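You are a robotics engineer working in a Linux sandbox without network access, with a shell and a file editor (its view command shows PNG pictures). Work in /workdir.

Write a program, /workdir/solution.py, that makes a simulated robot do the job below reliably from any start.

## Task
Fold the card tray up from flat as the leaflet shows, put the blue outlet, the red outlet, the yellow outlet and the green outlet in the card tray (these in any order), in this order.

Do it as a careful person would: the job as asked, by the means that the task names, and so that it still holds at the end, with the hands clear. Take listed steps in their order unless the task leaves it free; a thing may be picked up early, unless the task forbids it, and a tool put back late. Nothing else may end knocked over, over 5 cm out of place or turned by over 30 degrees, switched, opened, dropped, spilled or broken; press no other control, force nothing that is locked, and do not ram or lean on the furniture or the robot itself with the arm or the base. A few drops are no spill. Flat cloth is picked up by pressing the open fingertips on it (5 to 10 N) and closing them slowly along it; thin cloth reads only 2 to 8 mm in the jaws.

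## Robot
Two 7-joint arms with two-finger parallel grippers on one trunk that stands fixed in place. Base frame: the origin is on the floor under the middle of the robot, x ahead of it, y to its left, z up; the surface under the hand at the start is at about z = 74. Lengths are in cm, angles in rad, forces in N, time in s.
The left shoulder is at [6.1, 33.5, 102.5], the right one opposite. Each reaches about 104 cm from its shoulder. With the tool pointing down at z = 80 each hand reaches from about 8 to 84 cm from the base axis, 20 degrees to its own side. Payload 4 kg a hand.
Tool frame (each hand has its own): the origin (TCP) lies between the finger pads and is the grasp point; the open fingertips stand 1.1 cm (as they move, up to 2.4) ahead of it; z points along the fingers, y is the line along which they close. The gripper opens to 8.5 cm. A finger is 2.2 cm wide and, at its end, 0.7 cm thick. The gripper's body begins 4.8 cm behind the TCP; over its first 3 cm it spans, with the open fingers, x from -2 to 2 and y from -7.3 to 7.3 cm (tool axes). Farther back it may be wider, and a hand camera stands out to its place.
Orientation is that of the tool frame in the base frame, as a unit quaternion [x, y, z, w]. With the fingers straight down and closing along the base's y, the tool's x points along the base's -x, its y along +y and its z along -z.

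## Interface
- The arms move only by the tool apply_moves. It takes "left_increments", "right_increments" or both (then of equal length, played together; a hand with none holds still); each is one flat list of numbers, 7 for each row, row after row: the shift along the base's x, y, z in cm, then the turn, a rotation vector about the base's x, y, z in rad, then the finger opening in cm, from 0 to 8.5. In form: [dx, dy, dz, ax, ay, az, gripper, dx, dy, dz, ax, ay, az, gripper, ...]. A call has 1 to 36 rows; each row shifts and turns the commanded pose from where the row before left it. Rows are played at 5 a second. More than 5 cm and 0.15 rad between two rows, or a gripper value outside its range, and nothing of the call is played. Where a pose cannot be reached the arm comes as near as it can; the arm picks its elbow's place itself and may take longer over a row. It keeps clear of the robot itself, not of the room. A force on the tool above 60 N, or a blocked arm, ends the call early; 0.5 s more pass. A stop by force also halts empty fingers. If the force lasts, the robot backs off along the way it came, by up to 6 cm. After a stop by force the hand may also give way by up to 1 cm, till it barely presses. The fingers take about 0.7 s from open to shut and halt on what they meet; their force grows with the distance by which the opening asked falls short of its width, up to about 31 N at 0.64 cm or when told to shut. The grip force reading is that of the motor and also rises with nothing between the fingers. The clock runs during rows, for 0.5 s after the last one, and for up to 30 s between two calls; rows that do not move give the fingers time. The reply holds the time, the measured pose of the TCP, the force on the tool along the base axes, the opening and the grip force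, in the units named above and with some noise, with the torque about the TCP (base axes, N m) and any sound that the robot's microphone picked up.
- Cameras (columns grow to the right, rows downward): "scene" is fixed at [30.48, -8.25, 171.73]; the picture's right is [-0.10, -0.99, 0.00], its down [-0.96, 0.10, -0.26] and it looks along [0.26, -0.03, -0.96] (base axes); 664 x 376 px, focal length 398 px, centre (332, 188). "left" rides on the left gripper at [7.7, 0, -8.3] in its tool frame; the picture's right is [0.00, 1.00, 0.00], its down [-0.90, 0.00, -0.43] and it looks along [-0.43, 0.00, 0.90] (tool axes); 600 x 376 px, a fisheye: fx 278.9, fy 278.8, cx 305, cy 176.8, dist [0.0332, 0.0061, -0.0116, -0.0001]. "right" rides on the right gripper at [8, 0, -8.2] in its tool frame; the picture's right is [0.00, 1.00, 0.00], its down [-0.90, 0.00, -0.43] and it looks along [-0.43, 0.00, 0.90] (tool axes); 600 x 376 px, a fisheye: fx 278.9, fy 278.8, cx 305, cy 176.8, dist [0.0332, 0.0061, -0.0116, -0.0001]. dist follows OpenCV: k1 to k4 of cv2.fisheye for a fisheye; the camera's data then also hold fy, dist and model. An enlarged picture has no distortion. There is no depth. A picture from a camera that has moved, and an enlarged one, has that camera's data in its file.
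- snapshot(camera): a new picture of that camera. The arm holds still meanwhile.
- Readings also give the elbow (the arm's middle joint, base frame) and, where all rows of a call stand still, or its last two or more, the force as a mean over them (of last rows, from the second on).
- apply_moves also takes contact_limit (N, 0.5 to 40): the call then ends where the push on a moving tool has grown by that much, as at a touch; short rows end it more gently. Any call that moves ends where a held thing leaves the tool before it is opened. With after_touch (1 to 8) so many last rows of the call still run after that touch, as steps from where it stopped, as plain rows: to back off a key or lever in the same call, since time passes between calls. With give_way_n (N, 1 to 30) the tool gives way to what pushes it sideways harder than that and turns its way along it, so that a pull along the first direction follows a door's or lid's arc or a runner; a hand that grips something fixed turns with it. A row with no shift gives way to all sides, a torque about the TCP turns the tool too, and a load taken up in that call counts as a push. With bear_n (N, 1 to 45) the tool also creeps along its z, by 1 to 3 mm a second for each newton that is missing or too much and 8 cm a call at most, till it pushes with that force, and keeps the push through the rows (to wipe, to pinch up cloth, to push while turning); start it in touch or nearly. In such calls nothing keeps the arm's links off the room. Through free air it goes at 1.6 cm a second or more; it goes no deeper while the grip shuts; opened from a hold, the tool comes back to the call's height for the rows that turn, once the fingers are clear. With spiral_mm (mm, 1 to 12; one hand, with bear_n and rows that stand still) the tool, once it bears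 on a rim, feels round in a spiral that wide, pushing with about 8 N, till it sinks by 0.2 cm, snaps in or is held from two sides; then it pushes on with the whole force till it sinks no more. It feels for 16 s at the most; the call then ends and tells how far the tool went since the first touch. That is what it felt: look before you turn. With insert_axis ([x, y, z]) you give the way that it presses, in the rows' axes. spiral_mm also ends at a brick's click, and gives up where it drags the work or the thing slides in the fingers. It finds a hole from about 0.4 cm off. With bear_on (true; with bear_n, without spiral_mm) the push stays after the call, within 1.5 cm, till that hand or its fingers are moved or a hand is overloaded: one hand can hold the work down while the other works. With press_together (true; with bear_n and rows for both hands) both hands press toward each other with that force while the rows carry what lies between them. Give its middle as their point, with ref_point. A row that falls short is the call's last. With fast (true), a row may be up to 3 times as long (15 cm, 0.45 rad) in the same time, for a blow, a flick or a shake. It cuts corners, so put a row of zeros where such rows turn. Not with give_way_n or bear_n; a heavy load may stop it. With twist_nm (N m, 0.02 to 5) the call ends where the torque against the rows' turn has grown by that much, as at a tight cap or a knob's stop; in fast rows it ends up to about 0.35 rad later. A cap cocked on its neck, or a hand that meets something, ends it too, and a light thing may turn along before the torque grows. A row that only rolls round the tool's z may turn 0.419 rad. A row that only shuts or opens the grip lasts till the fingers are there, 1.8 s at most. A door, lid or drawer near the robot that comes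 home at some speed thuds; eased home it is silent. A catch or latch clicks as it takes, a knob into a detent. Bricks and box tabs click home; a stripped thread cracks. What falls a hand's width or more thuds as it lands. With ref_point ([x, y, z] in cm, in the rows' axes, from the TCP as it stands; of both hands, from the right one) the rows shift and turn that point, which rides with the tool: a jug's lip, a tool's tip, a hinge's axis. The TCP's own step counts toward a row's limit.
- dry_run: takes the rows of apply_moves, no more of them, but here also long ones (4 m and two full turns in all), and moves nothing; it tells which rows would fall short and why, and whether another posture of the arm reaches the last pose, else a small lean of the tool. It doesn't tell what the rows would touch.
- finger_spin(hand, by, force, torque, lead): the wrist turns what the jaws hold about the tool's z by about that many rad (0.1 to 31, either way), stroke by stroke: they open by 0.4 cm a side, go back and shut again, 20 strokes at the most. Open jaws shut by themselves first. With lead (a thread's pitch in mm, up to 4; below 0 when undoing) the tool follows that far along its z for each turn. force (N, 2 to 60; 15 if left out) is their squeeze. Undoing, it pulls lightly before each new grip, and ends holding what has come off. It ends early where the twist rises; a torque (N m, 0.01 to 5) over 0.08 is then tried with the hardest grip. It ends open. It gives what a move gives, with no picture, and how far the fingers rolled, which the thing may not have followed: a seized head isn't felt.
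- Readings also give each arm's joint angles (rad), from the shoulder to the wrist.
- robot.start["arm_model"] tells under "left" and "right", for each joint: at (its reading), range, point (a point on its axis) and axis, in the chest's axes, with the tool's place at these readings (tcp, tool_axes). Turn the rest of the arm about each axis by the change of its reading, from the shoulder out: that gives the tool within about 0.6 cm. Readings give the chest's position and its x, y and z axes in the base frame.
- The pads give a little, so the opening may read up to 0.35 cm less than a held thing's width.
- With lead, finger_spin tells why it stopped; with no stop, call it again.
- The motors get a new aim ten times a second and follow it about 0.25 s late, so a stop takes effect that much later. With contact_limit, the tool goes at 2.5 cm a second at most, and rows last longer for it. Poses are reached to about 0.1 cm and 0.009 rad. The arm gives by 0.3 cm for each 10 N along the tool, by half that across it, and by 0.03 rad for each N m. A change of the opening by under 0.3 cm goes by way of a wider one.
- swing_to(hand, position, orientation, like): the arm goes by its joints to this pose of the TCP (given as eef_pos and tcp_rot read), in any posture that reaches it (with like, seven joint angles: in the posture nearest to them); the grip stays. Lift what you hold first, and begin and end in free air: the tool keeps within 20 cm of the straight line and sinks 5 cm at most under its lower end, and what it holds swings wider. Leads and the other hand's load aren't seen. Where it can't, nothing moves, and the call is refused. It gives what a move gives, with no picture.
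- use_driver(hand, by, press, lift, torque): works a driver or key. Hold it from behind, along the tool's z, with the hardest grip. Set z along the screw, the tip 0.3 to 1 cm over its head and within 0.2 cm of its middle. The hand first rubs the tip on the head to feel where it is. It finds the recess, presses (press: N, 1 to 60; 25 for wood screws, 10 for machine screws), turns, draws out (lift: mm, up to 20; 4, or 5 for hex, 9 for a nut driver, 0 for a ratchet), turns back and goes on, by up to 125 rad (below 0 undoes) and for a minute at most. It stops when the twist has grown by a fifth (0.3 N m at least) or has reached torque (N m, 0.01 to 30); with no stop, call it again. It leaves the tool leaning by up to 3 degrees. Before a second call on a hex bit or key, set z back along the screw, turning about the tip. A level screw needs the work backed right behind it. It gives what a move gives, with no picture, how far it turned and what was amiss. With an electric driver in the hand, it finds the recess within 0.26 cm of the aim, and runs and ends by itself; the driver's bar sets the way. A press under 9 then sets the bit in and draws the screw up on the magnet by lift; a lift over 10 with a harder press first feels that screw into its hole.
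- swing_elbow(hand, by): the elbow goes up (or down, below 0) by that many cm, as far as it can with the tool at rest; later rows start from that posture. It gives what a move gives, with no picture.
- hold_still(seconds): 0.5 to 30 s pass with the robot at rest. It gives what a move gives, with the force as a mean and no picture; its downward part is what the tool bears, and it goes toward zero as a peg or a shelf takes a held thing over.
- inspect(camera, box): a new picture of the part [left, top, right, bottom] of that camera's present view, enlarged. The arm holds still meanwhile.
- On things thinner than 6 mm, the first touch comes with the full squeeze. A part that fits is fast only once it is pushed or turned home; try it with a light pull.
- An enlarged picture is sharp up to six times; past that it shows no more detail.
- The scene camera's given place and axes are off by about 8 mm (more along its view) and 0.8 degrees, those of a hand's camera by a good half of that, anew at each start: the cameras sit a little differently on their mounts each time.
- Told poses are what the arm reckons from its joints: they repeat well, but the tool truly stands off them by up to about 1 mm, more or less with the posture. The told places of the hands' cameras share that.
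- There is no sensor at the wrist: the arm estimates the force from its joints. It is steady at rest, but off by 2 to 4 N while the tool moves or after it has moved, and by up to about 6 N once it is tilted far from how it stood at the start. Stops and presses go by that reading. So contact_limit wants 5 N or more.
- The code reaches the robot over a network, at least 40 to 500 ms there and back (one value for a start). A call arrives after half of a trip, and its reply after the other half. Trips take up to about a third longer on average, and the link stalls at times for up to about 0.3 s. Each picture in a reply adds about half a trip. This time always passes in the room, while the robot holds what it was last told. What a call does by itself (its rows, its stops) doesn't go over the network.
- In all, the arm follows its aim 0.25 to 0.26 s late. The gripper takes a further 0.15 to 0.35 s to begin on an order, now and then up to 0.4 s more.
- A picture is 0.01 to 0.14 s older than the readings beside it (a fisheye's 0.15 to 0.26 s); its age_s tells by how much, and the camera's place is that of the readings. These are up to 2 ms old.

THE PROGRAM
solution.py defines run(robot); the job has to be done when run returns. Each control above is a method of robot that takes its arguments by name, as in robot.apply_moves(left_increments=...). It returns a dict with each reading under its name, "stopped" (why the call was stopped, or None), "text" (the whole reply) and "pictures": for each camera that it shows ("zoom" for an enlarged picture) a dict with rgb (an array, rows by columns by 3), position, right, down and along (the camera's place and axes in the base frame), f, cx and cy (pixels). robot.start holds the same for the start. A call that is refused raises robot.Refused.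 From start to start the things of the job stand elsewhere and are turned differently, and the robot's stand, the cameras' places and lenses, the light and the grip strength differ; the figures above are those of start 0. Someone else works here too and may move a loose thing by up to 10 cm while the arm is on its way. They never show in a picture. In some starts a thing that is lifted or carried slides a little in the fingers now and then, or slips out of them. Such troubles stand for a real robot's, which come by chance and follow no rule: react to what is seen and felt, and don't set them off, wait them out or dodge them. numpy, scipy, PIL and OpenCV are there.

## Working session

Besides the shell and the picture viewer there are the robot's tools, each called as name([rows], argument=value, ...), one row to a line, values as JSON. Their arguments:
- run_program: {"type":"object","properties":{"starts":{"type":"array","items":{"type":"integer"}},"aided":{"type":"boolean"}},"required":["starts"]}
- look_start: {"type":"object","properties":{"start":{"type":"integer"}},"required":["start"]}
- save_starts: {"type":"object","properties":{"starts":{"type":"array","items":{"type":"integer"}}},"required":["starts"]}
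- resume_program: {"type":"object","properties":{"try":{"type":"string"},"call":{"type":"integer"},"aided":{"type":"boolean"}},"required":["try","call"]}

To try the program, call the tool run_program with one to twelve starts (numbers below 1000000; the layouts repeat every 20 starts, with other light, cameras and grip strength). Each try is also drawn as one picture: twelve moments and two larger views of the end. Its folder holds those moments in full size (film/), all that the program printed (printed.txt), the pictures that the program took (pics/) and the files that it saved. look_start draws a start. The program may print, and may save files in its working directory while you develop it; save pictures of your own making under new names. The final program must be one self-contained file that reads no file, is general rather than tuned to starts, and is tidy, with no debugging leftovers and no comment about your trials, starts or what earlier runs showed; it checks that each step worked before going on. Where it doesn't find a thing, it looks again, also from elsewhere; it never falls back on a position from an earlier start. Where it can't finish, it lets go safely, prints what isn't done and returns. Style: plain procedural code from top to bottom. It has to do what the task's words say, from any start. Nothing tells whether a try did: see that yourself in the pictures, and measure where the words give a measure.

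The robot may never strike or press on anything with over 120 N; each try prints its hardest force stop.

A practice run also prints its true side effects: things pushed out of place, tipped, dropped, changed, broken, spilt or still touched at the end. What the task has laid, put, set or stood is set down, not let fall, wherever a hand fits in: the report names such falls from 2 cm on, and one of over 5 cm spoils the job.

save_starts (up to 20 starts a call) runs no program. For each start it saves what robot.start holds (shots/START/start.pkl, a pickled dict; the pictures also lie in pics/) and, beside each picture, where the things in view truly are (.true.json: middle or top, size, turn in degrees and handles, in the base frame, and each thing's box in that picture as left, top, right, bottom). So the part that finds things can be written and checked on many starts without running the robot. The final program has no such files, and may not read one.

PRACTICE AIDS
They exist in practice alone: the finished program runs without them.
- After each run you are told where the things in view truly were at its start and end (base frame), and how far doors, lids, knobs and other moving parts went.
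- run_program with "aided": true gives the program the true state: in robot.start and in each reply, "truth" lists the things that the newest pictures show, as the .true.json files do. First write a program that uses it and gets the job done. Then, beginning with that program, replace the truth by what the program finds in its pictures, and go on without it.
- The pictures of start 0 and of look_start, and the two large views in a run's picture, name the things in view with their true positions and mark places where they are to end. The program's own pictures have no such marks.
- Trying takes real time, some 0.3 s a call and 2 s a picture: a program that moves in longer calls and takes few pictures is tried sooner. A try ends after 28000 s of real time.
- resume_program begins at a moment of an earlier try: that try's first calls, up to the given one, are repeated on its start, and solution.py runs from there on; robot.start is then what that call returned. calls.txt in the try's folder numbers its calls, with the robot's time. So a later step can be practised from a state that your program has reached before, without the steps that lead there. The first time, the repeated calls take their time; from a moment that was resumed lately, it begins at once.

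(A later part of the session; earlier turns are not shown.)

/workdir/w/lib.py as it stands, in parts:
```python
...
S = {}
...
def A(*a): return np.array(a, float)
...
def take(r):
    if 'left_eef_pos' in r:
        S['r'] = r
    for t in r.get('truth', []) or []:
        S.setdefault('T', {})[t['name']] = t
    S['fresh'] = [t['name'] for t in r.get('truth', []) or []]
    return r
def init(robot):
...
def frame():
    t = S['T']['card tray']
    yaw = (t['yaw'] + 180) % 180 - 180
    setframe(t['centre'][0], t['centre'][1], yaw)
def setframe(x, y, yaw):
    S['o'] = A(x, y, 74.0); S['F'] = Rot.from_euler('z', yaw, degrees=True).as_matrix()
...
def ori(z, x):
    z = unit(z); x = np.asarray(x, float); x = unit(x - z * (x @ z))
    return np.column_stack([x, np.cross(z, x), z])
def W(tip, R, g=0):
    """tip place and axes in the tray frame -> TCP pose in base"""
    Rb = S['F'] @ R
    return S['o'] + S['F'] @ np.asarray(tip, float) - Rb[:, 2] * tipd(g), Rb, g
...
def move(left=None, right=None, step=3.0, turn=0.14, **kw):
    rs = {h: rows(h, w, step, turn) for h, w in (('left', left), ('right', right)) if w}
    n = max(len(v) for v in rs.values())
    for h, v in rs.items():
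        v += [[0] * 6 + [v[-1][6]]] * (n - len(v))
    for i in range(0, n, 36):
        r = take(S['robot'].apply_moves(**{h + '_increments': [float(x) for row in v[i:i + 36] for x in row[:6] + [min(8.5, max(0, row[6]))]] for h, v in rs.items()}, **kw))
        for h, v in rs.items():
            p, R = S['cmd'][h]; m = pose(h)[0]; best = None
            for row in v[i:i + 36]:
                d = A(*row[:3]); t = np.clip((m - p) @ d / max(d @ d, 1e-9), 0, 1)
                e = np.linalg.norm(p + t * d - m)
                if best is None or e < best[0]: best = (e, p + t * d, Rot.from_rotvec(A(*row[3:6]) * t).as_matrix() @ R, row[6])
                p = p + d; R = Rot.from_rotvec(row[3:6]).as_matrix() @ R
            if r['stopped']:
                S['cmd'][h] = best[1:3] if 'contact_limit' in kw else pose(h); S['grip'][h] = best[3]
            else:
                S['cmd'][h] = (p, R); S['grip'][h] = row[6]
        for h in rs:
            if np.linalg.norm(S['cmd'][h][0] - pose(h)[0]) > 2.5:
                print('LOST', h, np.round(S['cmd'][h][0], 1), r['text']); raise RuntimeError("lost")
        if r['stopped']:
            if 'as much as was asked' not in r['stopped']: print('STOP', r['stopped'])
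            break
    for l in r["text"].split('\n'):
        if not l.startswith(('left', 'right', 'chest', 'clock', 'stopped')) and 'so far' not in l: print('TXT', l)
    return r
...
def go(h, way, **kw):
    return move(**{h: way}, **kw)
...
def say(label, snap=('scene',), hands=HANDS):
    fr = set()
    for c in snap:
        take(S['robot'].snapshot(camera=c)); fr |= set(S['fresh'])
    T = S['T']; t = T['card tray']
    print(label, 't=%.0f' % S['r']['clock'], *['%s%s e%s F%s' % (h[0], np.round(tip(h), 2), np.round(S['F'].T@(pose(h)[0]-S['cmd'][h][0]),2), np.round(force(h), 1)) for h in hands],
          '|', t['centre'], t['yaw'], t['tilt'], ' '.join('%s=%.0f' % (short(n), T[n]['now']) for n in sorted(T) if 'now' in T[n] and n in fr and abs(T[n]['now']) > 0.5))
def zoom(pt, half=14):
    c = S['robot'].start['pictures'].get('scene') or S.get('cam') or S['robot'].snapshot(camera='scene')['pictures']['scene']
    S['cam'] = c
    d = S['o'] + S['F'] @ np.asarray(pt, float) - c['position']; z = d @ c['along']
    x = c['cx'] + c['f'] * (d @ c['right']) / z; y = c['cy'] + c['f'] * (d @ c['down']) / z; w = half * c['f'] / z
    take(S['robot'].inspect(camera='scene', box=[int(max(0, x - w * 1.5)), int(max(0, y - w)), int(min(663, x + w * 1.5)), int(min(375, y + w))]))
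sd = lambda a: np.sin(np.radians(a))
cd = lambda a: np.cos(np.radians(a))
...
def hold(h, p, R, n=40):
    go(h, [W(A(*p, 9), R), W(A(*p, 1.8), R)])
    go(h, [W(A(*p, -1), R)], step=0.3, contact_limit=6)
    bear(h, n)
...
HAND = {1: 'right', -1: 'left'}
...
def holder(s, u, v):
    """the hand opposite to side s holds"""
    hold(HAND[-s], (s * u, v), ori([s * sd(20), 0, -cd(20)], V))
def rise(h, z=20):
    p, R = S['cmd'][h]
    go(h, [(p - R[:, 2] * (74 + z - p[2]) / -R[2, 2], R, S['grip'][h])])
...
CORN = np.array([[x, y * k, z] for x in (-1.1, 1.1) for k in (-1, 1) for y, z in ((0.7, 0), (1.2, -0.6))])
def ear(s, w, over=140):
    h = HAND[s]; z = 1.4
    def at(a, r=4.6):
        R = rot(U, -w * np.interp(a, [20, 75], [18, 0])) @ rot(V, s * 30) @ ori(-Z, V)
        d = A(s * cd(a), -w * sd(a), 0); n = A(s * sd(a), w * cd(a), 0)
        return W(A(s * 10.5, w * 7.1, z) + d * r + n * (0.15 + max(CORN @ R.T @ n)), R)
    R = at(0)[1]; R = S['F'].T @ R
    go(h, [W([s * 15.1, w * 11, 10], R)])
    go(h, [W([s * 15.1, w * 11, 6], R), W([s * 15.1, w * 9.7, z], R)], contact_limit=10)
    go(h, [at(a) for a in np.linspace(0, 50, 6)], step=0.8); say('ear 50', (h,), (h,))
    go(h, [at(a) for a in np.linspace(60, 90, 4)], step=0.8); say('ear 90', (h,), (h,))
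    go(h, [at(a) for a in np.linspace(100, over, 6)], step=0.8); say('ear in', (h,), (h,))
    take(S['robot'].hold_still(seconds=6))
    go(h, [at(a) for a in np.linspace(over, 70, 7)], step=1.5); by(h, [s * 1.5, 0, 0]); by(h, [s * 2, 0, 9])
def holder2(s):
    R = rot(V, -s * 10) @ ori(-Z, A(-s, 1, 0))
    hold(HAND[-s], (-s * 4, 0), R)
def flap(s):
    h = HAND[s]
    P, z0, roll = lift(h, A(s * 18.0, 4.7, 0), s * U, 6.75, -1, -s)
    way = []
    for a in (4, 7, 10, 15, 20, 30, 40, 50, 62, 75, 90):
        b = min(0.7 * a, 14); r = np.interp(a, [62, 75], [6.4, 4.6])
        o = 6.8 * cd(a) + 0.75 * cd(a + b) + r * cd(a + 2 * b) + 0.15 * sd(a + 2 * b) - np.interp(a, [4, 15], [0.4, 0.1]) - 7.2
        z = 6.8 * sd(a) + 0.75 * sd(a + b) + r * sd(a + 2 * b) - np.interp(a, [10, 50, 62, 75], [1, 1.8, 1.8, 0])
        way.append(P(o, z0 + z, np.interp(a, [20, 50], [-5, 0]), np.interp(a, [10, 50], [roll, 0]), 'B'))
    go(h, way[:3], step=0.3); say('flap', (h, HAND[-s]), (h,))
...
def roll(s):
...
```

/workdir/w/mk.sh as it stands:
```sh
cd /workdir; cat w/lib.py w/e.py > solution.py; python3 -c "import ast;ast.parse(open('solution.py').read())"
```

```bash
cd /workdir
python3 - <<'E'
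import pickle, numpy as np
s=pickle.load(open('shots/13/start.pkl','rb'))
print([k for k in s])
m=s['arm_model']
print(type(m), m.keys())
import pprint; pprint.pprint(m['right'],width=200)
E
cat w/truth.py; python3 w/truth.py | cut -c1-200
```

```text
['stopped', 'text', 'clock', 'left_eef_pos', 'left_tcp_rot', 'left_ft_force', 'left_wrist_torque', 'left_opening', 'left_gripper_force', 'left_joint angles', 'left_elbow', 'right_eef_pos', 'right_tcp_rot', 'right_ft_force', 'right_wrist_torque', 'right_opening', 'right_gripper_force', 'right_joint angles', 'right_elbow', 'chest position', 'chest axes', 'pictures', 'arm_model']
<class 'dict'> dict_keys(['left', 'right'])
{'at': [-0.10001, 0.34941, -0.75939, 1.5242, 0.24278, 1.36537, 2.46283],
 'axis': [[0.0, 0.0, 1.0], [0.0999, 0.995, 0.0], [-0.3406, 0.0342, -0.9396], [-0.5711, 0.7863, 0.2357], [-0.7619, -0.6147, 0.2043], [-0.6279, 0.7783, 0.0003], [0.0005, 0.0, 1.0]],
 'point': [[6.0, -33.0, -12.84], [5.95, -33.53, 0.0], [13.05, -34.89, 19.77], [19.85, -35.11, 39.68], [35.37, -21.79, 35.58], [43.43, -15.27, 33.41], [43.41, -15.26, 16.67]],
 'range': [[-3.05433, 3.05433], [-2.19911, 2.19911], [-3.05433, 3.05433], [0.03491, 2.53073], [-3.05433, 3.05433], [-2.04204, 2.04204], [-3.05433, 3.05433]],
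 'slides': [False, False, False, False, False, False, False],
 'tcp': [43.4, -15.26, 2.46],
 'tool_axes': [[-1.0, 0.0001, 0.0005], [0.0001, 1.0, 0.0], [-0.0005, 0.0, -1.0]]}
import json,numpy as np,pickle
for s in range(20):
    T={}
    for c in ('scene','left','right'):
        for t in json.load(open(f'shots/{s}/pics/000_{c}.true.json'))['things']: T[t['name']]=t
    t=T['card tray']; c=np.array(t['centre'][:2]); a=np.radians(t['yaw']); R=np.array([[np.cos(a),np.sin(a)],[-np.sin(a),np.cos(a)]])
    d=pickle.load(open(f'shots/{s}/start.pkl','rb'))
    print(s,t['centre'],t['size'],t['yaw'],T['card tray inside'],d['chest position'],d['left_eef_pos'],d['right_eef_pos'])
    print('    ',[(n[:3],T[n]['centre'][:2],np.round(R@(np.array(T[n]['centre'][:2])-c),1).tolist(),T[n]['yaw']) for n in T if 'outlet' in n], [n for n in T if 'outlet' not in n and 'tray' not in n])
    if s<3:
      for n,t in T.items():
        if 'pivot' in t: print('       ',n,np.round(R@(np.array(t['centre'][:2])-c),1),np.round(R@(np.array(t['pivot'][:2])-c),1),t['pivot'][2],[np.round(R@(np.array(h[:2])-c),1) for h in t.get('handles',[])])
0 [49.2, -6.3, 74.1] [21.6, 13.3, 0.3] -57.0 {'name': 'card tray inside', 'top': [49.5, -6.0, 74.3], 'size': [17.2, 10.6], 'yaw': -57.0} [-0.01, 0.01, 102.48] [52.86, 12.66, 102.18] [53.92, -35.06, 99
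     [('blu', [69.3, 11.7], [-4.1, 26.7], -44.0), ('red', [70.5, -10.8], [15.4, 15.4], -93.0), ('yel', [72.0, -19.6], [23.6, 11.9], 168.0), ('gre', [73.7, -30.9], [34.0, 7.1], -110.0)] []
        card tray left back ear [-13.6   9.9] [-10.6  10.1] 74.1 [array([-16. ,   9.5])]
        card tray right inner wall [21.6  0. ] [18.3  0.1] 74.1 [array([24.2,  0. ])]
        card tray right front ear [13.5 -9.9] [ 10.5 -10.1] 74.1 [array([15.9, -9.5])]
        card tray right wall top [17.9  0. ] [17.6  0. ] 74.1 []
        card tray right outer wall [14.2  0.1] [10.8  0. ] 74.1 []
        card tray left outer wall [-14.3  -0. ] [-10.8   0. ] 74.1 []
        card tray left wall top [-18.   0.] [-17.6   0. ] 74.1 []
        card tray back wall [-0. 10.] [-0.1  6.7] 74.1 []
        card tray left inner wall [-21.7  -0.1] [-18.4   0. ] 74.1 [array([-24.3,  -0.1])]
        card tray right back ear [13.5 10. ] [10.4 10.2] 74.1 [array([15.9,  9.6])]
1 [41.4, 13.9, 74.1] [21.6, 13.3, 0.3] -77.0 {'name': 'card tray inside', 'top': [41.7, 14.0, 74.3], 'size': [17.2, 10.6], 'yaw': -77.0} [0.01, -0.01, 102.5] [46.81, 27.57, 103.68] [52.99, -11.71, 100
     [('blu', [63.6, 16.2], [2.8, 22.1], -17.0), ('red', [67.3, 3.5], [16.0, 22.9], -79.0), ('yel', [72.2, 17.2], [3.7, 30.8], -1.0), ('gre', [60.6, -14.8], [32.3, 12.3], -63.0)] []
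        card tray right inner wall [21.6  0.1] [18.3  0.1] 74.1 [array([24.2,  0.2])]
        card tray right wall top [18.   0.1] [17.6  0.1] 74.1 []
        card tray left back ear [-13.6   9.8] [-10.6  10. ] 74.1 [array([-16.1,   9.4])]
        card tray right outer wall [14.2  0.1] [10.8  0.1] 74.1 []
        card tray right back ear [13.4  9.9] [10.3 10.1] 74.1 [array([15.9,  9.6])]
        card tray left outer wall [-14.3  -0.1] [-10.9  -0.1] 74.1 []
        card tray left wall top [-18.   -0.2] [-17.7  -0.1] 74.1 []
        card tray back wall [-0.1 10.1] [-0.1  6.6] 74.1 []
        card tray left inner wall [-21.7  -0.2] [-18.4  -0.2] 74.1 [array([-24.3,  -0.1])]
        card tray right front ear [13.5 -9.9] [ 10.5 -10.1] 74.1 [array([16. , -9.4])]
2 [43.9, 1.6, 74.1] [21.6, 13.3, 0.3] -97.0 {'name': 'card tray inside', 'top': [44.3, 1.6, 74.3], 'size': [17.2, 10.6], 'yaw': -97.0} [0.01, 0.01, 102.48] [44.1, 13.19, 106.12] [46.98, -27.38, 103.53
     [('blu', [64.0, 14.1], [-14.9, 18.4], -163.0), ('red', [62.6, 2.5], [-3.2, 18.5], -98.0), ('yel', [59.3, -14.4], [14.0, 17.2], 11.0), ('gre', [58.9, -24.9], [24.5, 18.1], -103.0)] []
        card tray right inner wall [21.6 -0.2] [18.3 -0.2] 74.1 [array([24.2, -0.3])]
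        card tray right wall top [18.  -0.2] [17.6 -0.2] 74.1 []
        card tray left outer wall [-14.3   0.1] [-10.9   0.1] 74.1 []
        card tray left wall top [-18.    0.1] [-17.6   0.2] 74.1 []
        card tray right back ear [13.5  9.8] [10.6 10.1] 74.1 [array([16. ,  9.4])]
        card tray left front ear [-13.6  -9.8] [-10.7 -10.1] 74.1 [array([-16.1,  -9.4])]
        card tray right outer wall [14.2 -0.2] [10.8 -0.1] 74.1 []
        card tray left inner wall [-21.7   0.2] [-18.4   0.2] 74.1 [array([-24.3,   0.1])]
        card tray left back ear [-13.4  10. ] [-10.4  10.2] 74.1 [array([-15.9,   9.6])]
        card tray front wall [ -0.2 -10.1] [-0.1 -6.7] 74.1 []
3 [42.7, 2.4, 74.1] [21.6, 13.3, 0.3] -69.0 {'name': 'card tray inside', 'top': [43.1, 2.6, 74.3], 'size': [17.2, 10.6], 'yaw': -69.0} [0.0, 0.01, 102.47] [47.03, 27.17, 104.86] [45.23, -8.13, 102.6]
     [('blu', [58.9, 28.6], [-18.7, 24.5], 17.0), ('red', [69.3, 17.4], [-4.5, 30.2], -165.0), ('yel', [68.0, 4.7], [6.9, 24.4], -17.0), ('gre', [64.1, -8.8], [18.1, 16.0], -97.0)] []
4 [38.5, 1.5, 74.1] [21.6, 13.3, 0.3] -70.0 {'name': 'card tray inside', 'top': [38.9, 1.7, 74.3], 'size': [17.2, 10.6], 'yaw': -70.0} [-0.0, 0.02, 102.48] [49.79, 21.8, 105.61] [51.12, -18.58, 103.74
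     [('blu', [60.3, 24.1], [-13.8, 28.2], 143.0), ('red', [62.6, 8.7], [1.5, 25.1], 91.0), ('yel', [60.7, -6.5], [15.1, 18.1], 153.0), ('gre', [74.0, -16.3], [28.9, 27.3], 139.0)] []
5 [40.4, -8.9, 74.1] [21.6, 13.3, 0.3] -72.0 {'name': 'card tray inside', 'top': [40.7, -8.8, 74.3], 'size': [17.2, 10.6], 'yaw': -72.0} [-0.0, -0.01, 102.46] [51.84, 16.55, 98.95] [53.84, -32.17, 98.
     [('blu', [70.5, 12.7], [-11.2, 35.3], 75.0), ('red', [65.1, -1.0], [0.1, 25.9], 166.0), ('yel', [64.0, -11.7], [10.0, 21.6], -60.0), ('gre', [60.8, -27.5], [24.0, 13.7], -49.0)] []
6 [45.7, 18.7, 74.1] [21.6, 13.3, 0.3] -106.0 {'name': 'card tray inside', 'top': [46.0, 18.6, 74.3], 'size': [17.2, 10.6], 'yaw': -106.0} [-0.01, -0.0, 102.48] [48.31, 24.82, 100.5] [51.58, -17.1, 10
     [('blu', [64.6, 22.2], [-8.6, 17.2], -6.0), ('red', [64.4, 3.9], [9.1, 22.1], -172.0), ('yel', [68.4, -17.6], [28.6, 31.8], -116.0), ('gre', [63.2, -7.9], [20.7, 24.2], -159.0)] []
7 [58.7, 8.0, 74.1] [21.6, 13.3, 0.3] -93.0 {'name': 'card tray inside', 'top': [59.1, 8.0, 74.3], 'size': [17.2, 10.6], 'yaw': -93.0} [-0.0, -0.03, 102.47] [49.63, 22.1, 102.22] [50.15, -21.04, 98.72
     [('blu', [75.1, 2.7], [4.4, 16.7], 87.0), ('red', [79.5, 11.8], [-4.9, 20.6], 38.0), ('yel', [77.6, -9.3], [16.3, 19.8], 68.0), ('gre', [68.8, -16.4], [23.8, 11.4], 85.0)] []
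8 [39.1, 3.3, 74.1] [21.6, 13.3, 0.3] 122.0 {'name': 'card tray inside', 'top': [38.8, 3.1, 74.3], 'size': [17.2, 10.6], 'yaw': 122.0} [0.02, 0.01, 102.49] [52.59, 33.03, 100.25] [52.1, -15.43, 100.95
     [('blu', [50.5, 37.6], [23.0, -27.8], -147.0), ('red', [58.2, 23.6], [7.1, -27.0], -83.0), ('yel', [60.8, 1.2], [-13.3, -17.3], 87.0), ('gre', [74.1, -7.3], [-27.5, -24.1], -58.0)] []
9 [40.1, -0.7, 74.1] [21.6, 13.3, 0.3] -98.0 {'name': 'card tray inside', 'top': [40.5, -0.8, 74.3], 'size': [17.2, 10.6], 'yaw': -98.0} [0.0, -0.01, 102.48] [43.19, 15.74, 106.0] [44.15, -12.87, 107.
     [('blu', [67.7, 24.2], [-28.5, 23.9], 162.0), ('red', [65.1, 10.0], [-14.1, 23.3], -111.0), ('yel', [68.8, -3.8], [-0.9, 28.9], 26.0), ('gre', [66.4, -20.0], [15.5, 28.7], -12.0)] []
10 [40.4, -5.9, 74.1] [21.6, 13.3, 0.3] -74.0 {'name': 'card tray inside', 'top': [40.8, -5.8, 74.3], 'size': [17.2, 10.6], 'yaw': -74.0} [-0.01, 0.01, 102.48] [49.25, 23.02, 104.81] [42.22, -18.33, 1
     [('blu', [53.4, 12.8], [-14.4, 17.7], 110.0), ('red', [64.8, 10.4], [-8.9, 27.9], 110.0), ('yel', [61.5, 0.1], [0.0, 21.9], 161.0), ('gre', [62.0, -17.2], [16.8, 17.6], -88.0)] []
11 [41.6, -3.9, 74.1] [21.6, 13.3, 0.3] -56.0 {'name': 'card tray inside', 'top': [41.9, -3.7, 74.3], 'size': [17.2, 10.6], 'yaw': -56.0} [0.01, -0.0, 102.48] [49.0, 23.55, 104.88] [49.51, -22.38, 104
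     [('blu', [62.4, 29.6], [-16.1, 36.0], 56.0), ('red', [60.9, 13.8], [-3.9, 25.9], -105.0), ('yel', [63.9, 4.6], [5.4, 23.2], -131.0), ('gre', [66.2, -14.4], [22.5, 14.5], -5.0)] []
12 [48.4, -11.9, 74.1] [21.6, 13.3, 0.3] -88.0 {'name': 'card tray inside', 'top': [48.8, -11.8, 74.3], 'size': [17.2, 10.6], 'yaw': -88.0} [0.01, 0.0, 102.49] [43.75, 14.35, 105.11] [46.03, -28.81, 1
     [('blu', [63.0, 23.7], [-35.1, 15.8], -113.0), ('red', [68.5, 0.3], [-11.5, 20.5], -55.0), ('yel', [69.7, -9.4], [-1.8, 21.4], -162.0), ('gre', [67.2, -19.1], [7.9, 18.5], -67.0)] []
13 [37.9, -0.8, 74.1] [21.6, 13.3, 0.3] -96.0 {'name': 'card tray inside', 'top': [38.3, -0.8, 74.3], 'size': [17.2, 10.6], 'yaw': -96.0} [-0.01, 0.01, 102.48] [51.95, 15.91, 100.64] [43.4, -15.24, 10
     [('blu', [65.1, 19.7], [-23.2, 24.9], -180.0), ('red', [59.6, 5.5], [-8.5, 20.9], 179.0), ('yel', [64.3, -6.5], [2.9, 26.9], 89.0), ('gre', [63.0, -20.0], [16.5, 27.0], -9.0)] []
14 [45.9, -6.1, 74.1] [21.6, 13.3, 0.3] -118.0 {'name': 'card tray inside', 'top': [46.2, -6.3, 74.3], 'size': [17.2, 10.6], 'yaw': -118.0} [0.0, 0.01, 102.49] [52.79, 12.76, 102.27] [51.0, -34.24, 98
     [('blu', [66.9, 6.1], [-20.6, 12.8], -128.0), ('red', [66.2, -4.5], [-10.9, 17.2], -4.0), ('yel', [65.4, -19.7], [2.9, 23.6], -53.0), ('gre', [66.6, -32.6], [13.7, 30.7], 88.0)] []
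15 [43.3, -3.5, 74.1] [21.6, 13.3, 0.3] -87.0 {'name': 'card tray inside', 'top': [43.7, -3.4, 74.3], 'size': [17.2, 10.6], 'yaw': -87.0} [0.01, 0.0, 102.47] [49.76, 21.88, 97.95] [49.26, -23.0, 98.59
     [('blu', [61.4, 17.6], [-20.1, 19.2], -97.0), ('red', [61.9, 7.7], [-10.2, 19.2], -34.0), ('yel', [64.8, -8.6], [6.2, 21.2], -47.0), ('gre', [59.5, -21.5], [18.8, 15.2], -66.0)] []
16 [42.7, -9.7, 74.1] [21.6, 13.3, 0.3] -117.0 {'name': 'card tray inside', 'top': [43.1, -9.9, 74.3], 'size': [17.2, 10.6], 'yaw': -117.0} [-0.0, 0.02, 102.47] [50.65, 19.79, 99.45] [51.3, -18.12, 99
     [('blu', [66.6, 24.1], [-41.0, 6.0], -57.0), ('red', [65.8, -3.7], [-15.8, 17.9], 23.0), ('yel', [67.3, 10.4], [-29.1, 12.8], -95.0), ('gre', [65.2, -13.7], [-6.7, 21.9], 118.0)] []
17 [42.8, 3.5, 74.1] [21.6, 13.3, 0.3] -69.0 {'name': 'card tray inside', 'top': [43.2, 3.6, 74.3], 'size': [17.2, 10.6], 'yaw': -69.0} [0.02, -0.01, 102.48] [50.02, 21.13, 99.39] [48.8, -23.86, 102.1
     [('blu', [60.0, 18.5], [-7.8, 21.4], -35.0), ('red', [61.9, 6.3], [4.2, 18.8], -148.0), ('yel', [64.3, -8.3], [18.7, 15.8], -113.0), ('gre', [64.4, -19.6], [29.3, 11.9], 107.0)] []
18 [43.1, 20.0, 74.1] [21.6, 13.3, 0.3] -95.0 {'name': 'card tray inside', 'top': [43.5, 20.0, 74.3], 'size': [17.2, 10.6], 'yaw': -95.0} [0.01, 0.01, 102.48] [46.14, 39.56, 105.07] [37.54, -1.11, 100
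     [('blu', [61.5, 11.5], [6.9, 19.1], -46.0), ('red', [62.4, 23.1], [-4.8, 19.0], 80.0), ('yel', [60.2, 32.9], [-14.3, 15.9], -5.0), ('gre', [63.8, -11.6], [29.7, 23.4], 26.0)] []
19 [36.8, 7.4, 74.1] [21.6, 13.3, 0.3] -66.0 {'name': 'card tray inside', 'top': [37.2, 7.5, 74.3], 'size': [17.2, 10.6], 'yaw': -66.0} [-0.01, -0.0, 102.49] [44.07, 31.81, 104.69] [44.26, -12.45, 107
     [('blu', [62.3, 17.2], [1.4, 27.3], 44.0), ('red', [64.7, 31.6], [-10.8, 35.3], -84.0), ('yel', [65.3, -2.1], [20.3, 22.2], 97.0), ('gre', [68.2, -11.2], [29.8, 21.1], 4.0)] []
```

```bash
cd /workdir
python3 - <<'E'
s=open('w/lib.py').read()
a=s.index('def ear('); b=s.index('def holder2')
s=s[:a]+'''def ear(s, w, over=140):
    h = HAND[s]; z = 1.5
    def at(a, r=4.5, back=0, z=z):
        d = A(s * cd(a), -w * sd(a), 0); n = A(s * sd(a), w * cd(a), 0)
        b = min(a, 120); m = A(s * sd(b), w * cd(b), 0)
        R = ori(-Z * cd(12) - m * sd(12), w * m)
        return W(A(s * 10.5, w * 7.1, z) + d * r + n * (0.15 + back + max(CORN @ R.T @ n)), R)
    go(h, [at(0, back=2.3, z=10)])
    go(h, [at(0, back=2.3, z=6), at(0, back=1.2)], contact_limit=10)
    go(h, [at(a) for a in np.linspace(0, 50, 6)], step=0.8); say('ear 50', (h,), (h,))
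    go(h, [at(a) for a in np.linspace(60, 90, 4)], step=0.8); say('ear 90', (h,), (h,))
    go(h, [at(a) for a in np.linspace(100, over, 6)], step=0.8); say('ear in', (h,), (h,))
    take(S['robot'].hold_still(seconds=6))
    go(h, [at(a) for a in np.linspace(over, 70, 7)] + [at(70, z=11)], step=1.5)
def slide(s, w, x, y, yaw):
    h = HAND[s]; R = ori(-Z, -s * U)
    go(h, [W([0, w * 7.8, 11], R, 5)])
    go(h, [W([0, w * 7.8, 4.2], R, 5)], contact_limit=8)
    go(h, [W([0, w * 6.65, 4.2], R, 2)] * 2 + [W([0, w * 6.65, 4.2], R, 0)] * 5, step=0.5); say('pinch', (h,), (h,)); print(S['r'][h + '_opening'])
    way = [W([0, w * 6.65, 4.4], R, 0)]
    setframe(x, y, yaw)
    go(h, way + [W([0, w * 6.65, 4.4], R, 0), W([0, w * 6.65, 4.2], R, 0)], step=1, turn=0.05)
    go(h, [W([0, w * 6.65, 4.2], R, 4)] * 5 + [W([0, w * 7.4, 4.2], R, 4), W([0, w * 7.4, 12], R, 4)])
def holder3(s):
    hold(HAND[-s], (-s * 3, 0), ori([s * sd(15), 0, -cd(15)], -s * U))
'''+s[b:]
open('w/lib.py','w').write(s)
E
cat > w/e.py <<'E'
def run(robot):
    init(robot)
    B=('left','right')
    take(robot.snapshot(camera='scene')); frame()
    rise('left',20); go('left',[W([-24,0,22],ori(-Z,V))])
    slide(1,-1,41.5,0,-90); say('slid',B,())
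    go('right',[W([18,0,15],ori(-Z,V))])
    frame(); holder(1,-3,0); say('hold',B,())
    frame(); ear(1,-1); say('ear',B,()); ear(1,1); say('ear',B,()); zoom([3,0,3])
    frame(); flap(1); say('flap',B,()); zoom([3,0,3])
    frame(); roll(1); say('roll',B,()); zoom([3,0,3])
E
sh w/mk.sh
```

```text
(no output)
```

resume_program(try="016_start13", call=33, aided=true)

```text
start 13: the program crashed; ended at 169 s after 34 calls; force stops 0; side effects: shelf tray is still touched; shelf tray right back ear is still touched; picture: runs/020_start13/film.png
truly, at the start (base frame, cm): card tray middle [37.9, -0.8, 74.1], turned -96.0 degrees; blue outlet middle [65.1, 19.7, 76.9], turned -180.0 degrees; card tray inside top [38.3, -0.8, 74.3], turned -96.0 degrees; red outlet middle [59.6, 5.5, 76.9], turned 179.0 degrees; yellow outlet middle [64.3, -6.5, 76.9], turned 89.0 degrees; green outlet middle [63.0, -20.0, 76.9], turned -9.0 degrees; card tray left back ear middle [49.1, 11.7, 74.1], turned to 0.0 degrees (shut 90.0, open 0.0); card tray left wall top middle [39.6, 17.1, 74.1], turned to 0.0 degrees (shut 90.0, open 0.0); card tray left inner wall middle [40.0, 20.8, 74.1], turned to 0.0 degrees (shut 90.0, open 0.0); card tray left outer wall middle [39.3, 13.4, 74.1], turned to 0.0 degrees (shut 90.0, open 0.0); card tray right back ear middle [46.4, -15.2, 74.1], turned to 0.0 degrees (shut 90.0, open 0.0); card tray right outer wall middle [36.5, -15.0, 74.1], turned to 0.0 degrees (shut 90.0, open 0.0); card tray right wall top middle [36.1, -18.7, 74.1], turned to 0.0 degrees (shut 90.0, open 0.0); card tray back wall middle [47.9, -1.8, 74.1], turned to 0.0 degrees (shut 90.0, open 0.0); card tray right inner wall middle [35.7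, -22.4, 74.1], turned to 0.0 degrees (shut 90.0, open 0.0); card tray left front ear middle [29.3, 13.6, 74.1], turned to 0.0 degrees (shut 90.0, open 0.0)
truly, at the end (base frame, cm): card tray middle [41.6, -0.1, 74.1], turned -90.0 degrees; blue outlet middle [65.1, 19.7, 76.9], turned -180.0 degrees; card tray inside top [42.0, -0.1, 74.3], turned -90.0 degrees; red outlet middle [59.6, 5.5, 76.9], turned 179.0 degrees; yellow outlet middle [64.3, -6.5, 76.9], turned 89.0 degrees; green outlet middle [63.0, -20.0, 76.9], turned -9.0 degrees; card tray right back ear middle [46.9, -13.0, 77.7], turned to 38.2 degrees (shut 90.0, open 0.0); card tray right outer wall middle [41.6, -14.4, 74.1], turned to 0.0 degrees (shut 90.0, open 0.0); card tray right wall top middle [41.6, -18.1, 74.2], turned to -0.0 degrees (shut 90.0, open 0.0); card tray back wall middle [48.8, -0.2, 77.5], turned to 80.8 degrees (shut 90.0, open 0.0); card tray front wall middle [34.0, -0.1, 77.4], turned to 73.9 degrees (shut 90.0, open 0.0); card tray right inner wall middle [41.5, -21.8, 74.2], turned to -0.0 degrees (shut 90.0, open 0.0); card tray left outer wall middle [41.7, 14.1, 74.2], turned to 0.3 degrees (shut 90.0, open 0.0); card tray right front ear middle [36.9, -11.1, 78.1], turned to 80.9 degrees (shut 90.0, open 0.0); card tray left back ear middle [48.9, 13.3, 77.4], turned to -0.4 degrees (shut 90.0, open 0.0); card tray left front ear middle [34.1, 13.4, 77.3], turned to 0.0 degrees (shut 90.0, open 0.0)
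truly, parts that move: card tray left back ear turns from 90 (shut) to 0 (open) degrees: 0 at the start, -0.4 to 0 on the way, -0.4 at the end; card tray left wall top turns from 90 (shut) to 0 (open) degrees: 0 at the start, 0 to 0 on the way, -0 at the end; card tray left inner wall turns from 90 (shut) to 0 (open) degrees: 0 at the start, 0 to 0 on the way, -0 at the end; card tray left outer wall turns from 90 (shut) to 0 (open) degrees: 0 at the start, 0 to 0.3 on the way, 0.3 at the end; card tray right back ear turns from 90 (shut) to 0 (open) degrees: 0 at the start, -0.4 to 38.2 on the way, 38.2 at the end; card tray right outer wall turns from 90 (shut) to 0 (open) degrees: 0 at the start, 0 to 0 on the way, 0 at the end; card tray right wall top turns from 90 (shut) to 0 (open) degrees: 0 at the start, 0 to 0 on the way, -0 at the end; card tray back wall turns from 90 (shut) to 0 (open) degrees: 0 at the start, 0 to 80.8 on the way, 80.8 at the end
128 | [41.5, 0.0, 74.1] -90.0 0 BW=79 FW=78
ear 50 t=139 r[14.43 -4.46  1.52] e[0.   0.06 0.02] F[ 1.6 -0.5 -0.6] | [41.6, -0.1, 74.1] -90.0 0 BW=79 FW=80 RFE=47
ear 90 t=143 r[11.76 -2.59  1.55] e[-0.09 -0.    0.05] F[2.6 1.5 0.8] | [41.6, -0.1, 74.1] -90.0 0 BW=79 FW=77 RFE=91
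ear in t=145 r[ 8.05 -2.92  1.53] e[-0.09 -0.01  0.03] F[1.8 1.3 0.1] | [41.6, -0.1, 74.1] -90.0 0 BW=79 FW=74 RFE=138
ear t=157 | [41.6, -0.1, 74.1] -90.0 0 BW=79 FW=74 RFE=81
ear 50 t=168 r[14.93  5.21  1.58] e[0.45 0.74 0.08] F[1.1 3.7 0.9] | [41.6, -0.1, 74.1] -90.0 0 BW=81 FW=74 RBE=38 RFE=81
LOST right [ 44.1 -12.3  77.8] clock: 168.9
left_eef_pos: [41.52, 3.73, 76.52]
left_tcp_rot: [0.985, 0.001, 0.0, 0.175]
left_ft_force: [-6.2, 5.9, 39.5]
left_still pressing with: 40
left_wrist_torque: [0.09, 0.17, -0.16]
left_opening: 0.0
left_gripper_force: 19.6
left_joint angles: [0.063, 0.826, -0.614, 1.998, 0.475, 0.278, -0.923]
left_elbow: [36.59, 31.7, 131.29]
right_eef_pos: [47.07, -15.26, 77.93]
right_tcp_rot: [0.937, -0.333, -0.096, -0.04]
right_ft_force: [3.6, -1.1, 0.4]
right_wrist_torque: [0.32, 0.52, 0.32]
right_opening: 0.0
right_gripper_force: 15.7
right_joint angles: [0.997, 1.606, 1.84, 1.765, 1.595, -2.051, -3.056]
right_elbow: [29.92, 1.6, 100.4]
right hand out of reach, approached as far as the arm can: row 1 (row 1: joint 6, 7 at its end (1 is at the shoulder); short by 0.4 cm and 0.087 rad)
right joints allow a turn about the tool's z of: [0.0, -6.109]
chest position: [-0.06, 0.02, 102.48]
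chest axes: [[1.0, 0.0, 0.0007], [0.0, 1.0, -0.0001], [-0.0007, 0.0001, 1.0]]
Traceback (most recent call last):
  File "solution.py", line 231, in run
    frame(); ear(1,-1); say('ear',B,()); ear(1,1); say('ear',B,()); zoom([3,0,3])
                                         ~~~^^^^^
  File "solution.py", line 181, in ear
    go(h, [at(a) for a in np.linspace(60, 90, 4)], step=0.8); say('ear 90', (h,), (h,))
    ~~^^^^^^^^^^^^^^^^^^^^^^^^^^^^^^^^^^^^^^^^^^^^^^^^^^^^^^
  File "solution.py", line 88, in go
    return move(**{h: way}, **kw)
  File "solution.py", line 77, in move
    print('LOST', h, np.round(S['cmd'][h][0], 1), r['text']); raise RuntimeError("lost")
                                                              ^^^^^^^^^^^^^^^^^^^^^^^^^^
RuntimeError: lost
```

```bash
cd /workdir
python3 - <<'E'
s=open('w/lib.py').read()
s=s.replace('''    for l in r["text"].split''','''    if S.get('jl'):
        for h in rs: print('   q', h[0], np.round(r[h + '_joint angles'], 2).tolist(), np.round(r[h + '_elbow']).tolist())
    for l in r["text"].split''')
s=s.replace("r['text']); raise","[l for l in r['text'].split('\\n') if 'reach' in l or 'stop' in l]); raise")
open('w/lib.py','w').write(s)
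E
sed -i "s/    init(robot)/    init(robot); S['jl']=1/" w/e.py; sh w/mk.sh
```

```text
(no output)
```

resume_program(try="016_start13", call=33, aided=true)

```text
start 13: the program crashed; ended at 169 s after 34 calls; force stops 0; side effects: shelf tray is still touched; shelf tray right back ear is still touched; picture: runs/021_start13/film.png
truly, at the start (base frame, cm): card tray middle [37.9, -0.8, 74.1], turned -96.0 degrees; blue outlet middle [65.1, 19.7, 76.9], turned -180.0 degrees; card tray inside top [38.3, -0.8, 74.3], turned -96.0 degrees; red outlet middle [59.6, 5.5, 76.9], turned 179.0 degrees; yellow outlet middle [64.3, -6.5, 76.9], turned 89.0 degrees; green outlet middle [63.0, -20.0, 76.9], turned -9.0 degrees; card tray left back ear middle [49.1, 11.7, 74.1], turned to 0.0 degrees (shut 90.0, open 0.0); card tray left wall top middle [39.6, 17.1, 74.1], turned to 0.0 degrees (shut 90.0, open 0.0); card tray left inner wall middle [40.0, 20.8, 74.1], turned to 0.0 degrees (shut 90.0, open 0.0); card tray left outer wall middle [39.3, 13.4, 74.1], turned to 0.0 degrees (shut 90.0, open 0.0); card tray right back ear middle [46.4, -15.2, 74.1], turned to 0.0 degrees (shut 90.0, open 0.0); card tray right outer wall middle [36.5, -15.0, 74.1], turned to 0.0 degrees (shut 90.0, open 0.0); card tray right wall top middle [36.1, -18.7, 74.1], turned to 0.0 degrees (shut 90.0, open 0.0); card tray back wall middle [47.9, -1.8, 74.1], turned to 0.0 degrees (shut 90.0, open 0.0); card tray right inner wall middle [35.7, -22.4, 74.1], turned to 0.0 degrees (shut 90.0, open 0.0); card tray left front ear middle [29.3, 13.6, 74.1], turned to 0.0 degrees (shut 90.0, open 0.0)
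truly, at the end (base frame, cm): card tray middle [41.7, 0.0, 74.1], turned -90.0 degrees; blue outlet middle [65.1, 19.7, 76.9], turned -180.0 degrees; card tray inside top [42.1, 0.0, 74.3], turned -90.0 degrees; red outlet middle [59.6, 5.5, 76.9], turned 179.0 degrees; yellow outlet middle [64.3, -6.5, 76.9], turned 89.0 degrees; green outlet middle [63.0, -20.0, 76.9], turned -9.0 degrees; card tray right back ear middle [47.1, -13.0, 77.7], turned to 36.5 degrees (shut 90.0, open 0.0); card tray right outer wall middle [41.6, -14.3, 74.2], turned to 0.0 degrees (shut 90.0, open 0.0); card tray right wall top middle [41.6, -18.0, 74.2], turned to -0.0 degrees (shut 90.0, open 0.0); card tray back wall middle [48.9, -0.1, 77.5], turned to 80.9 degrees (shut 90.0, open 0.0); card tray front wall middle [34.1, 0.0, 77.4], turned to 74.4 degrees (shut 90.0, open 0.0); card tray right inner wall middle [41.6, -21.7, 74.2], turned to -0.0 degrees (shut 90.0, open 0.0); card tray left outer wall middle [41.7, 14.2, 74.2], turned to 0.1 degrees (shut 90.0, open 0.0); card tray right front ear middle [37.0, -11.1, 78.1], turned to 79.9 degrees (shut 90.0, open 0.0); card tray left back ear middle [48.9, 13.4, 77.4], turned to -0.4 degrees (shut 90.0, open 0.0); card tray left front ear middle [34.1, 13.5, 77.3], turned to 0.0 degrees (shut 90.0, open 0.0)
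truly, parts that move: card tray left back ear turns from 90 (shut) to 0 (open) degrees: 0 at the start, -0.4 to 0 on the way, -0.4 at the end; card tray left wall top turns from 90 (shut) to 0 (open) degrees: 0 at the start, 0 to 0 on the way, -0 at the end; card tray left inner wall turns from 90 (shut) to 0 (open) degrees: 0 at the start, 0 to 0 on the way, -0 at the end; card tray left outer wall turns from 90 (shut) to 0 (open) degrees: 0 at the start, 0 to 0.1 on the way, 0.1 at the end; card tray right back ear turns from 90 (shut) to 0 (open) degrees: 0 at the start, -0.4 to 36.5 on the way, 36.5 at the end; card tray right outer wall turns from 90 (shut) to 0 (open) degrees: 0 at the start, 0 to 0 on the way, 0 at the end; card tray right wall top turns from 90 (shut) to 0 (open) degrees: 0 at the start, 0 to 0 on the way, -0 at the end; card tray back wall turns from 90 (shut) to 0 (open) degrees: 0 at the start, 0 to 80.9 on the way, 80.9 at the end
62, 1.99, 0.46, 0.3, -0.92] [37.0, 32.0, 131.0]
hold t=128 | [41.6, 0.1, 74.1] -90.0 0 BW=79 FW=78
   q r [0.27, 0.28, -0.6, 2.36, 0.69, 0.5, -1.44] [17.0, -31.0, 143.0]
   q r [0.76, 0.52, 0.01, 2.45, 1.43, 0.14, -2.16] [21.0, -19.0, 139.0]
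   q r [0.5, 0.55, 0.06, 2.34, 2.08, -0.13, -1.67] [25.0, -23.0, 138.0]
ear 50 t=139 r[14.48 -4.53  1.48] e[ 0.06 -0.01 -0.02] F[ 1.1 -0.  -0.2] | [41.6, 0.0, 74.1] -90.0 0 BW=79 FW=81 RFE=47
   q r [0.48, 0.6, 0.09, 2.14, 2.48, -0.39, -1.35] [27.0, -23.0, 137.0]
ear 90 t=142 r[11.81 -2.58  1.45] e[-0.05  0.02 -0.05] F[2.7 0.7 1.6] | [41.6, 0.0, 74.1] -90.0 0 BW=79 FW=78 RFE=90
   q r [0.5, 0.66, 0.03, 1.97, 2.7, -0.56, -1.14] [29.0, -21.0, 136.0]
ear in t=144 r[ 8.08 -2.9   1.5 ] e[-0.06  0.02  0.  ] F[ 1.9  2.2 -1.7] | [41.6, 0.0, 74.1] -90.0 0 BW=79 FW=75 RFE=138
   q r [0.74, 0.34, 0.41, 2.16, 2.6, -0.6, -1.83] [17.0, -24.0, 142.0]
ear t=155 | [41.6, 0.0, 74.1] -90.0 0 BW=79 FW=74 RFE=80
   q r [0.79, 0.92, 0.94, 1.36, 2.43, -1.43, -2.95] [30.0, -10.0, 127.0]
   q r [0.79, 1.03, 0.88, 1.47, 2.34, -1.26, -2.88] [32.0, -8.0, 124.0]
   q r [1.0, 1.59, 1.82, 1.74, 1.61, -2.02, -3.06] [30.0, 2.0, 101.0]
ear 50 t=167 r[14.79  5.44  1.49] e[ 0.3   0.98 -0.01] F[ 1.8  4.2 -0.4] | [41.7, 0.0, 74.1] -90.0 0 BW=81 FW=74 RBE=36 RFE=80
LOST right [ 44.2 -12.2  77.8] ['right hand out of reach, approached as far as the arm can: row 1 (row 1: joint 6, 7 at its end (1 is at the shoulder); short by 0.4 cm and 0.087 rad)']
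Traceback (most recent call last):
  File "solution.py", line 233, in run
    frame(); ear(1,-1); say('ear',B,()); ear(1,1); say('ear',B,()); zoom([3,0,3])
                                         ~~~^^^^^
  File "solution.py", line 183, in ear
    go(h, [at(a) for a in np.linspace(60, 90, 4)], step=0.8); say('ear 90', (h,), (h,))
    ~~^^^^^^^^^^^^^^^^^^^^^^^^^^^^^^^^^^^^^^^^^^^^^^^^^^^^^^
  File "solution.py", line 90, in go
    return move(**{h: way}, **kw)
  File "solution.py", line 77, in move
    print('LOST', h, np.round(S['cmd'][h][0], 1), [l for l in r['text'].split('\n') if 'reach' in l or 'stop' in l]); raise RuntimeError("lost")
                                                                                                                      ^^^^^^^^^^^^^^^^^^^^^^^^^^
RuntimeError: lost
```

```bash
cd /workdir; head -22 runs/021_start13/printed.txt | cut -c1-140; cat > w/kin.py <<'E'
import numpy as np, pickle
from scipy.spatial.transform import Rotation as Rot
np.set_printoptions(suppress=True, precision=2, linewidth=200)
ST = pickle.load(open('/workdir/shots/13/start.pkl', 'rb'))
CH = np.array([0, 0, 102.48])
def rv(a, t):
    K = np.array([[0, -a[2], a[1]], [a[2], 0, -a[0]], [-a[1], a[0], 0]])
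    return np.eye(3) + np.sin(t) * K + (1 - np.cos(t)) * K @ K
M = {h: {k: np.array(v) for k, v in ST['arm_model'][h].items()} for h in ('left', 'right')}
def fk(h, q):
    m = M[h]; R = np.eye(3); t = np.zeros(3); P = []; Ax = []
    for i in range(7):
        a = m['axis'][i] / np.linalg.norm(m['axis'][i]); p = m['point'][i]
        P.append(R @ p + t + CH); Ax.append(R @ a)
        Q = rv(a, q[i] - m['at'][i]); t = t + R @ (p - Q @ p); R = R @ Q
    P = np.array(P); Ax = np.array(Ax); p = R @ m['tcp'] + t + CH
    return p, R @ m['tool_axes'].T, np.vstack([np.cross(Ax, p - P).T / 100, Ax.T]), P
def track(h, q, p, R, n=3):
    lim = M[h]['range']
    for i in range(n):
        a, Q, J, _ = fk(h, q)
        e = np.r_[(p - a) / 100, Rot.from_matrix(R @ Q.T).as_rotvec()]
        d = J.T @ np.linalg.solve(J @ J.T + 1e-5 * np.eye(6), e)
        q = np.clip(q + d * min(1, 0.3 / max(1e-9, abs(d).max())), lim[:, 0], lim[:, 1])
    return q
def line(h, q, p, R, n=20):
    a, Q, _, _ = fk(h, q); w = Rot.from_matrix(R @ Q.T).as_rotvec(); out = []
    for k in np.linspace(0, 1, n + 1)[1:]:
        q = track(h, q, a + (p - a) * k, Rot.from_rotvec(w * k).as_matrix() @ Q); out.append(q)
    return np.array(out)
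if __name__ == '__main__':
    import re, sys
    Q = [np.array(eval(re.search(r'\[.*?\]', l).group())) for l in open(sys.argv[1]) if l.startswith('   q r')]
    for a, b in zip(Q, Q[1:]):
        p, R, _, P = fk('right', b)
        print(b, line('right', a, p, R)[-1] - b, P[3])
E
python3 w/kin.py runs/021_start13/printed.txt
```

```text
   q l [-0.37, 0.47, -1.05, 2.04, 0.16, 0.69, -0.61] [23.0, 40.0, 140.0]
   q l [-0.44, 0.34, -0.94, 1.87, 0.32, 1.1, -0.55] [18.0, 39.0, 142.0]
   q r [0.24, 0.74, -1.09, 1.87, 0.77, 1.03, -0.18] [33.0, -27.0, 134.0]
   q r [0.32, 0.84, -0.96, 1.94, 0.92, 0.88, -0.29] [36.0, -24.0, 131.0]
   q r [0.29, 0.84, -0.97, 1.92, 0.9, 0.89, -0.25] [36.0, -25.0, 131.0]
pinch t=114 r[-0.08 -6.65  4.31] e[-0.07  0.01  0.12] F[2.5 2.1 3.5] | [38.1, -0.9, 74.2] -95.0 0 BW=79 FW=90
0.29
   q r [0.25, 0.89, -0.99, 1.84, 0.92, 0.95, -0.1] [38.0, -26.0, 129.0]
   q r [0.19, 0.78, -1.11, 1.77, 0.78, 1.11, 0.0] [35.0, -28.0, 133.0]
slid t=119 | [41.6, 0.1, 74.1] -90.0 0 BW=79 FW=78
   q r [-0.19, 0.47, -0.82, 1.89, 0.42, 0.96, -0.81] [24.0, -37.0, 140.0]
   q l [0.06, 0.82, -0.62, 1.99, 0.46, 0.3, -0.91] [37.0, 32.0, 131.0]
   q l [0.06, 0.82, -0.62, 1.99, 0.46, 0.3, -0.92] [37.0, 32.0, 131.0]
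hold t=128 | [41.6, 0.1, 74.1] -90.0 0 BW=79 FW=78
   q r [0.27, 0.28, -0.6, 2.36, 0.69, 0.5, -1.44] [17.0, -31.0, 143.0]
   q r [0.76, 0.52, 0.01, 2.45, 1.43, 0.14, -2.16] [21.0, -19.0, 139.0]
   q r [0.5, 0.55, 0.06, 2.34, 2.08, -0.13, -1.67] [25.0, -23.0, 138.0]
ear 50 t=139 r[14.48 -4.53  1.48] e[ 0.06 -0.01 -0.02] F[ 1.1 -0.  -0.2] | [41.6, 0.0, 74.1] -90.0 0 BW=79 FW=81 RFE=47
   q r [0.48, 0.6, 0.09, 2.14, 2.48, -0.39, -1.35] [27.0, -23.0, 137.0]
ear 90 t=142 r[11.81 -2.58  1.45] e[-0.05  0.02 -0.05] F[2.7 0.7 1.6] | [41.6, 0.0, 74.1] -90.0 0 BW=79 FW=78 RFE=90
   q r [0.5, 0.66, 0.03, 1.97, 2.7, -0.56, -1.14] [29.0, -21.0, 136.0]
ear in t=144 r[ 8.08 -2.9   1.5 ] e[-0.06  0.02  0.  ] F[ 1.9  2.2 -1.7] | [41.6, 0.0, 74.1] -90.0 0 BW=79 FW=75 RFE=138
[ 0.32  0.84 -0.96  1.94  0.92  0.88 -0.29] [-0.  0. -0. -0.  0.  0. -0.] [ 35.66 -24.03 130.95]
[ 0.29  0.84 -0.97  1.92  0.9   0.89 -0.25] [-0.  0. -0. -0.  0.  0. -0.] [ 35.92 -24.93 130.95]
[ 0.25  0.89 -0.99  1.84  0.92  0.95 -0.1 ] [ 0.   -0.    0.01  0.   -0.01 -0.    0.  ] [ 37.56 -25.8  129.38]
[ 0.19  0.78 -1.11  1.77  0.78  1.11  0.  ] [ 0. -0.  0.  0. -0. -0.  0.] [ 34.83 -28.37 132.79]
[-0.19  0.47 -0.82  1.89  0.42  0.96 -0.81] [-0.01  0.   -0.01 -0.    0.01  0.   -0.01] [ 24.16 -37.25 140.2 ]
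[ 0.27  0.28 -0.6   2.36  0.69  0.5  -1.44] [-0.05  0.01 -0.06 -0.    0.03  0.01 -0.04] [ 17.05 -30.62 143.01]
[ 0.76  0.52  0.01  2.45  1.43  0.14 -2.16] [-0.06  0.   -0.08 -0.    0.03  0.04 -0.03] [ 21.53 -18.99 138.99]
[ 0.5   0.55  0.06  2.34  2.08 -0.13 -1.67] [-0.03  0.   -0.04 -0.    0.09  0.02 -0.09] [ 25.59 -22.92 138.33]
[ 0.48  0.6   0.09  2.14  2.48 -0.39 -1.35] [ 0.  0.  0.  0. -0. -0.  0.] [ 27.36 -22.49 137.17]
[ 0.5   0.66  0.03  1.97  2.7  -0.56 -1.14] [ 0.   -0.    0.01  0.   -0.01 -0.    0.01] [ 28.91 -21.1  135.71]
[ 0.74  0.34  0.41  2.16  2.6  -0.6  -1.83] [-0.05 -0.   -0.06 -0.    0.03  0.01 -0.03] [ 16.94 -23.82 142.06]
[ 0.79  0.92  0.94  1.36  2.43 -1.43 -2.95] [-0.07 -0.06 -0.17 -0.    0.12  0.07 -0.09] [ 30.35  -9.57 127.56]
[ 0.79  1.03  0.88  1.47  2.34 -1.26 -2.88] [-0. -0. -0. -0.  0.  0. -0.] [ 32.11  -7.74 123.72]
[ 1.    1.59  1.82  1.74  1.61 -2.02 -3.06] [-0.02 -0.41 -0.51 -0.    0.32  0.55  0.01] [ 29.85   1.67 101.06]
```

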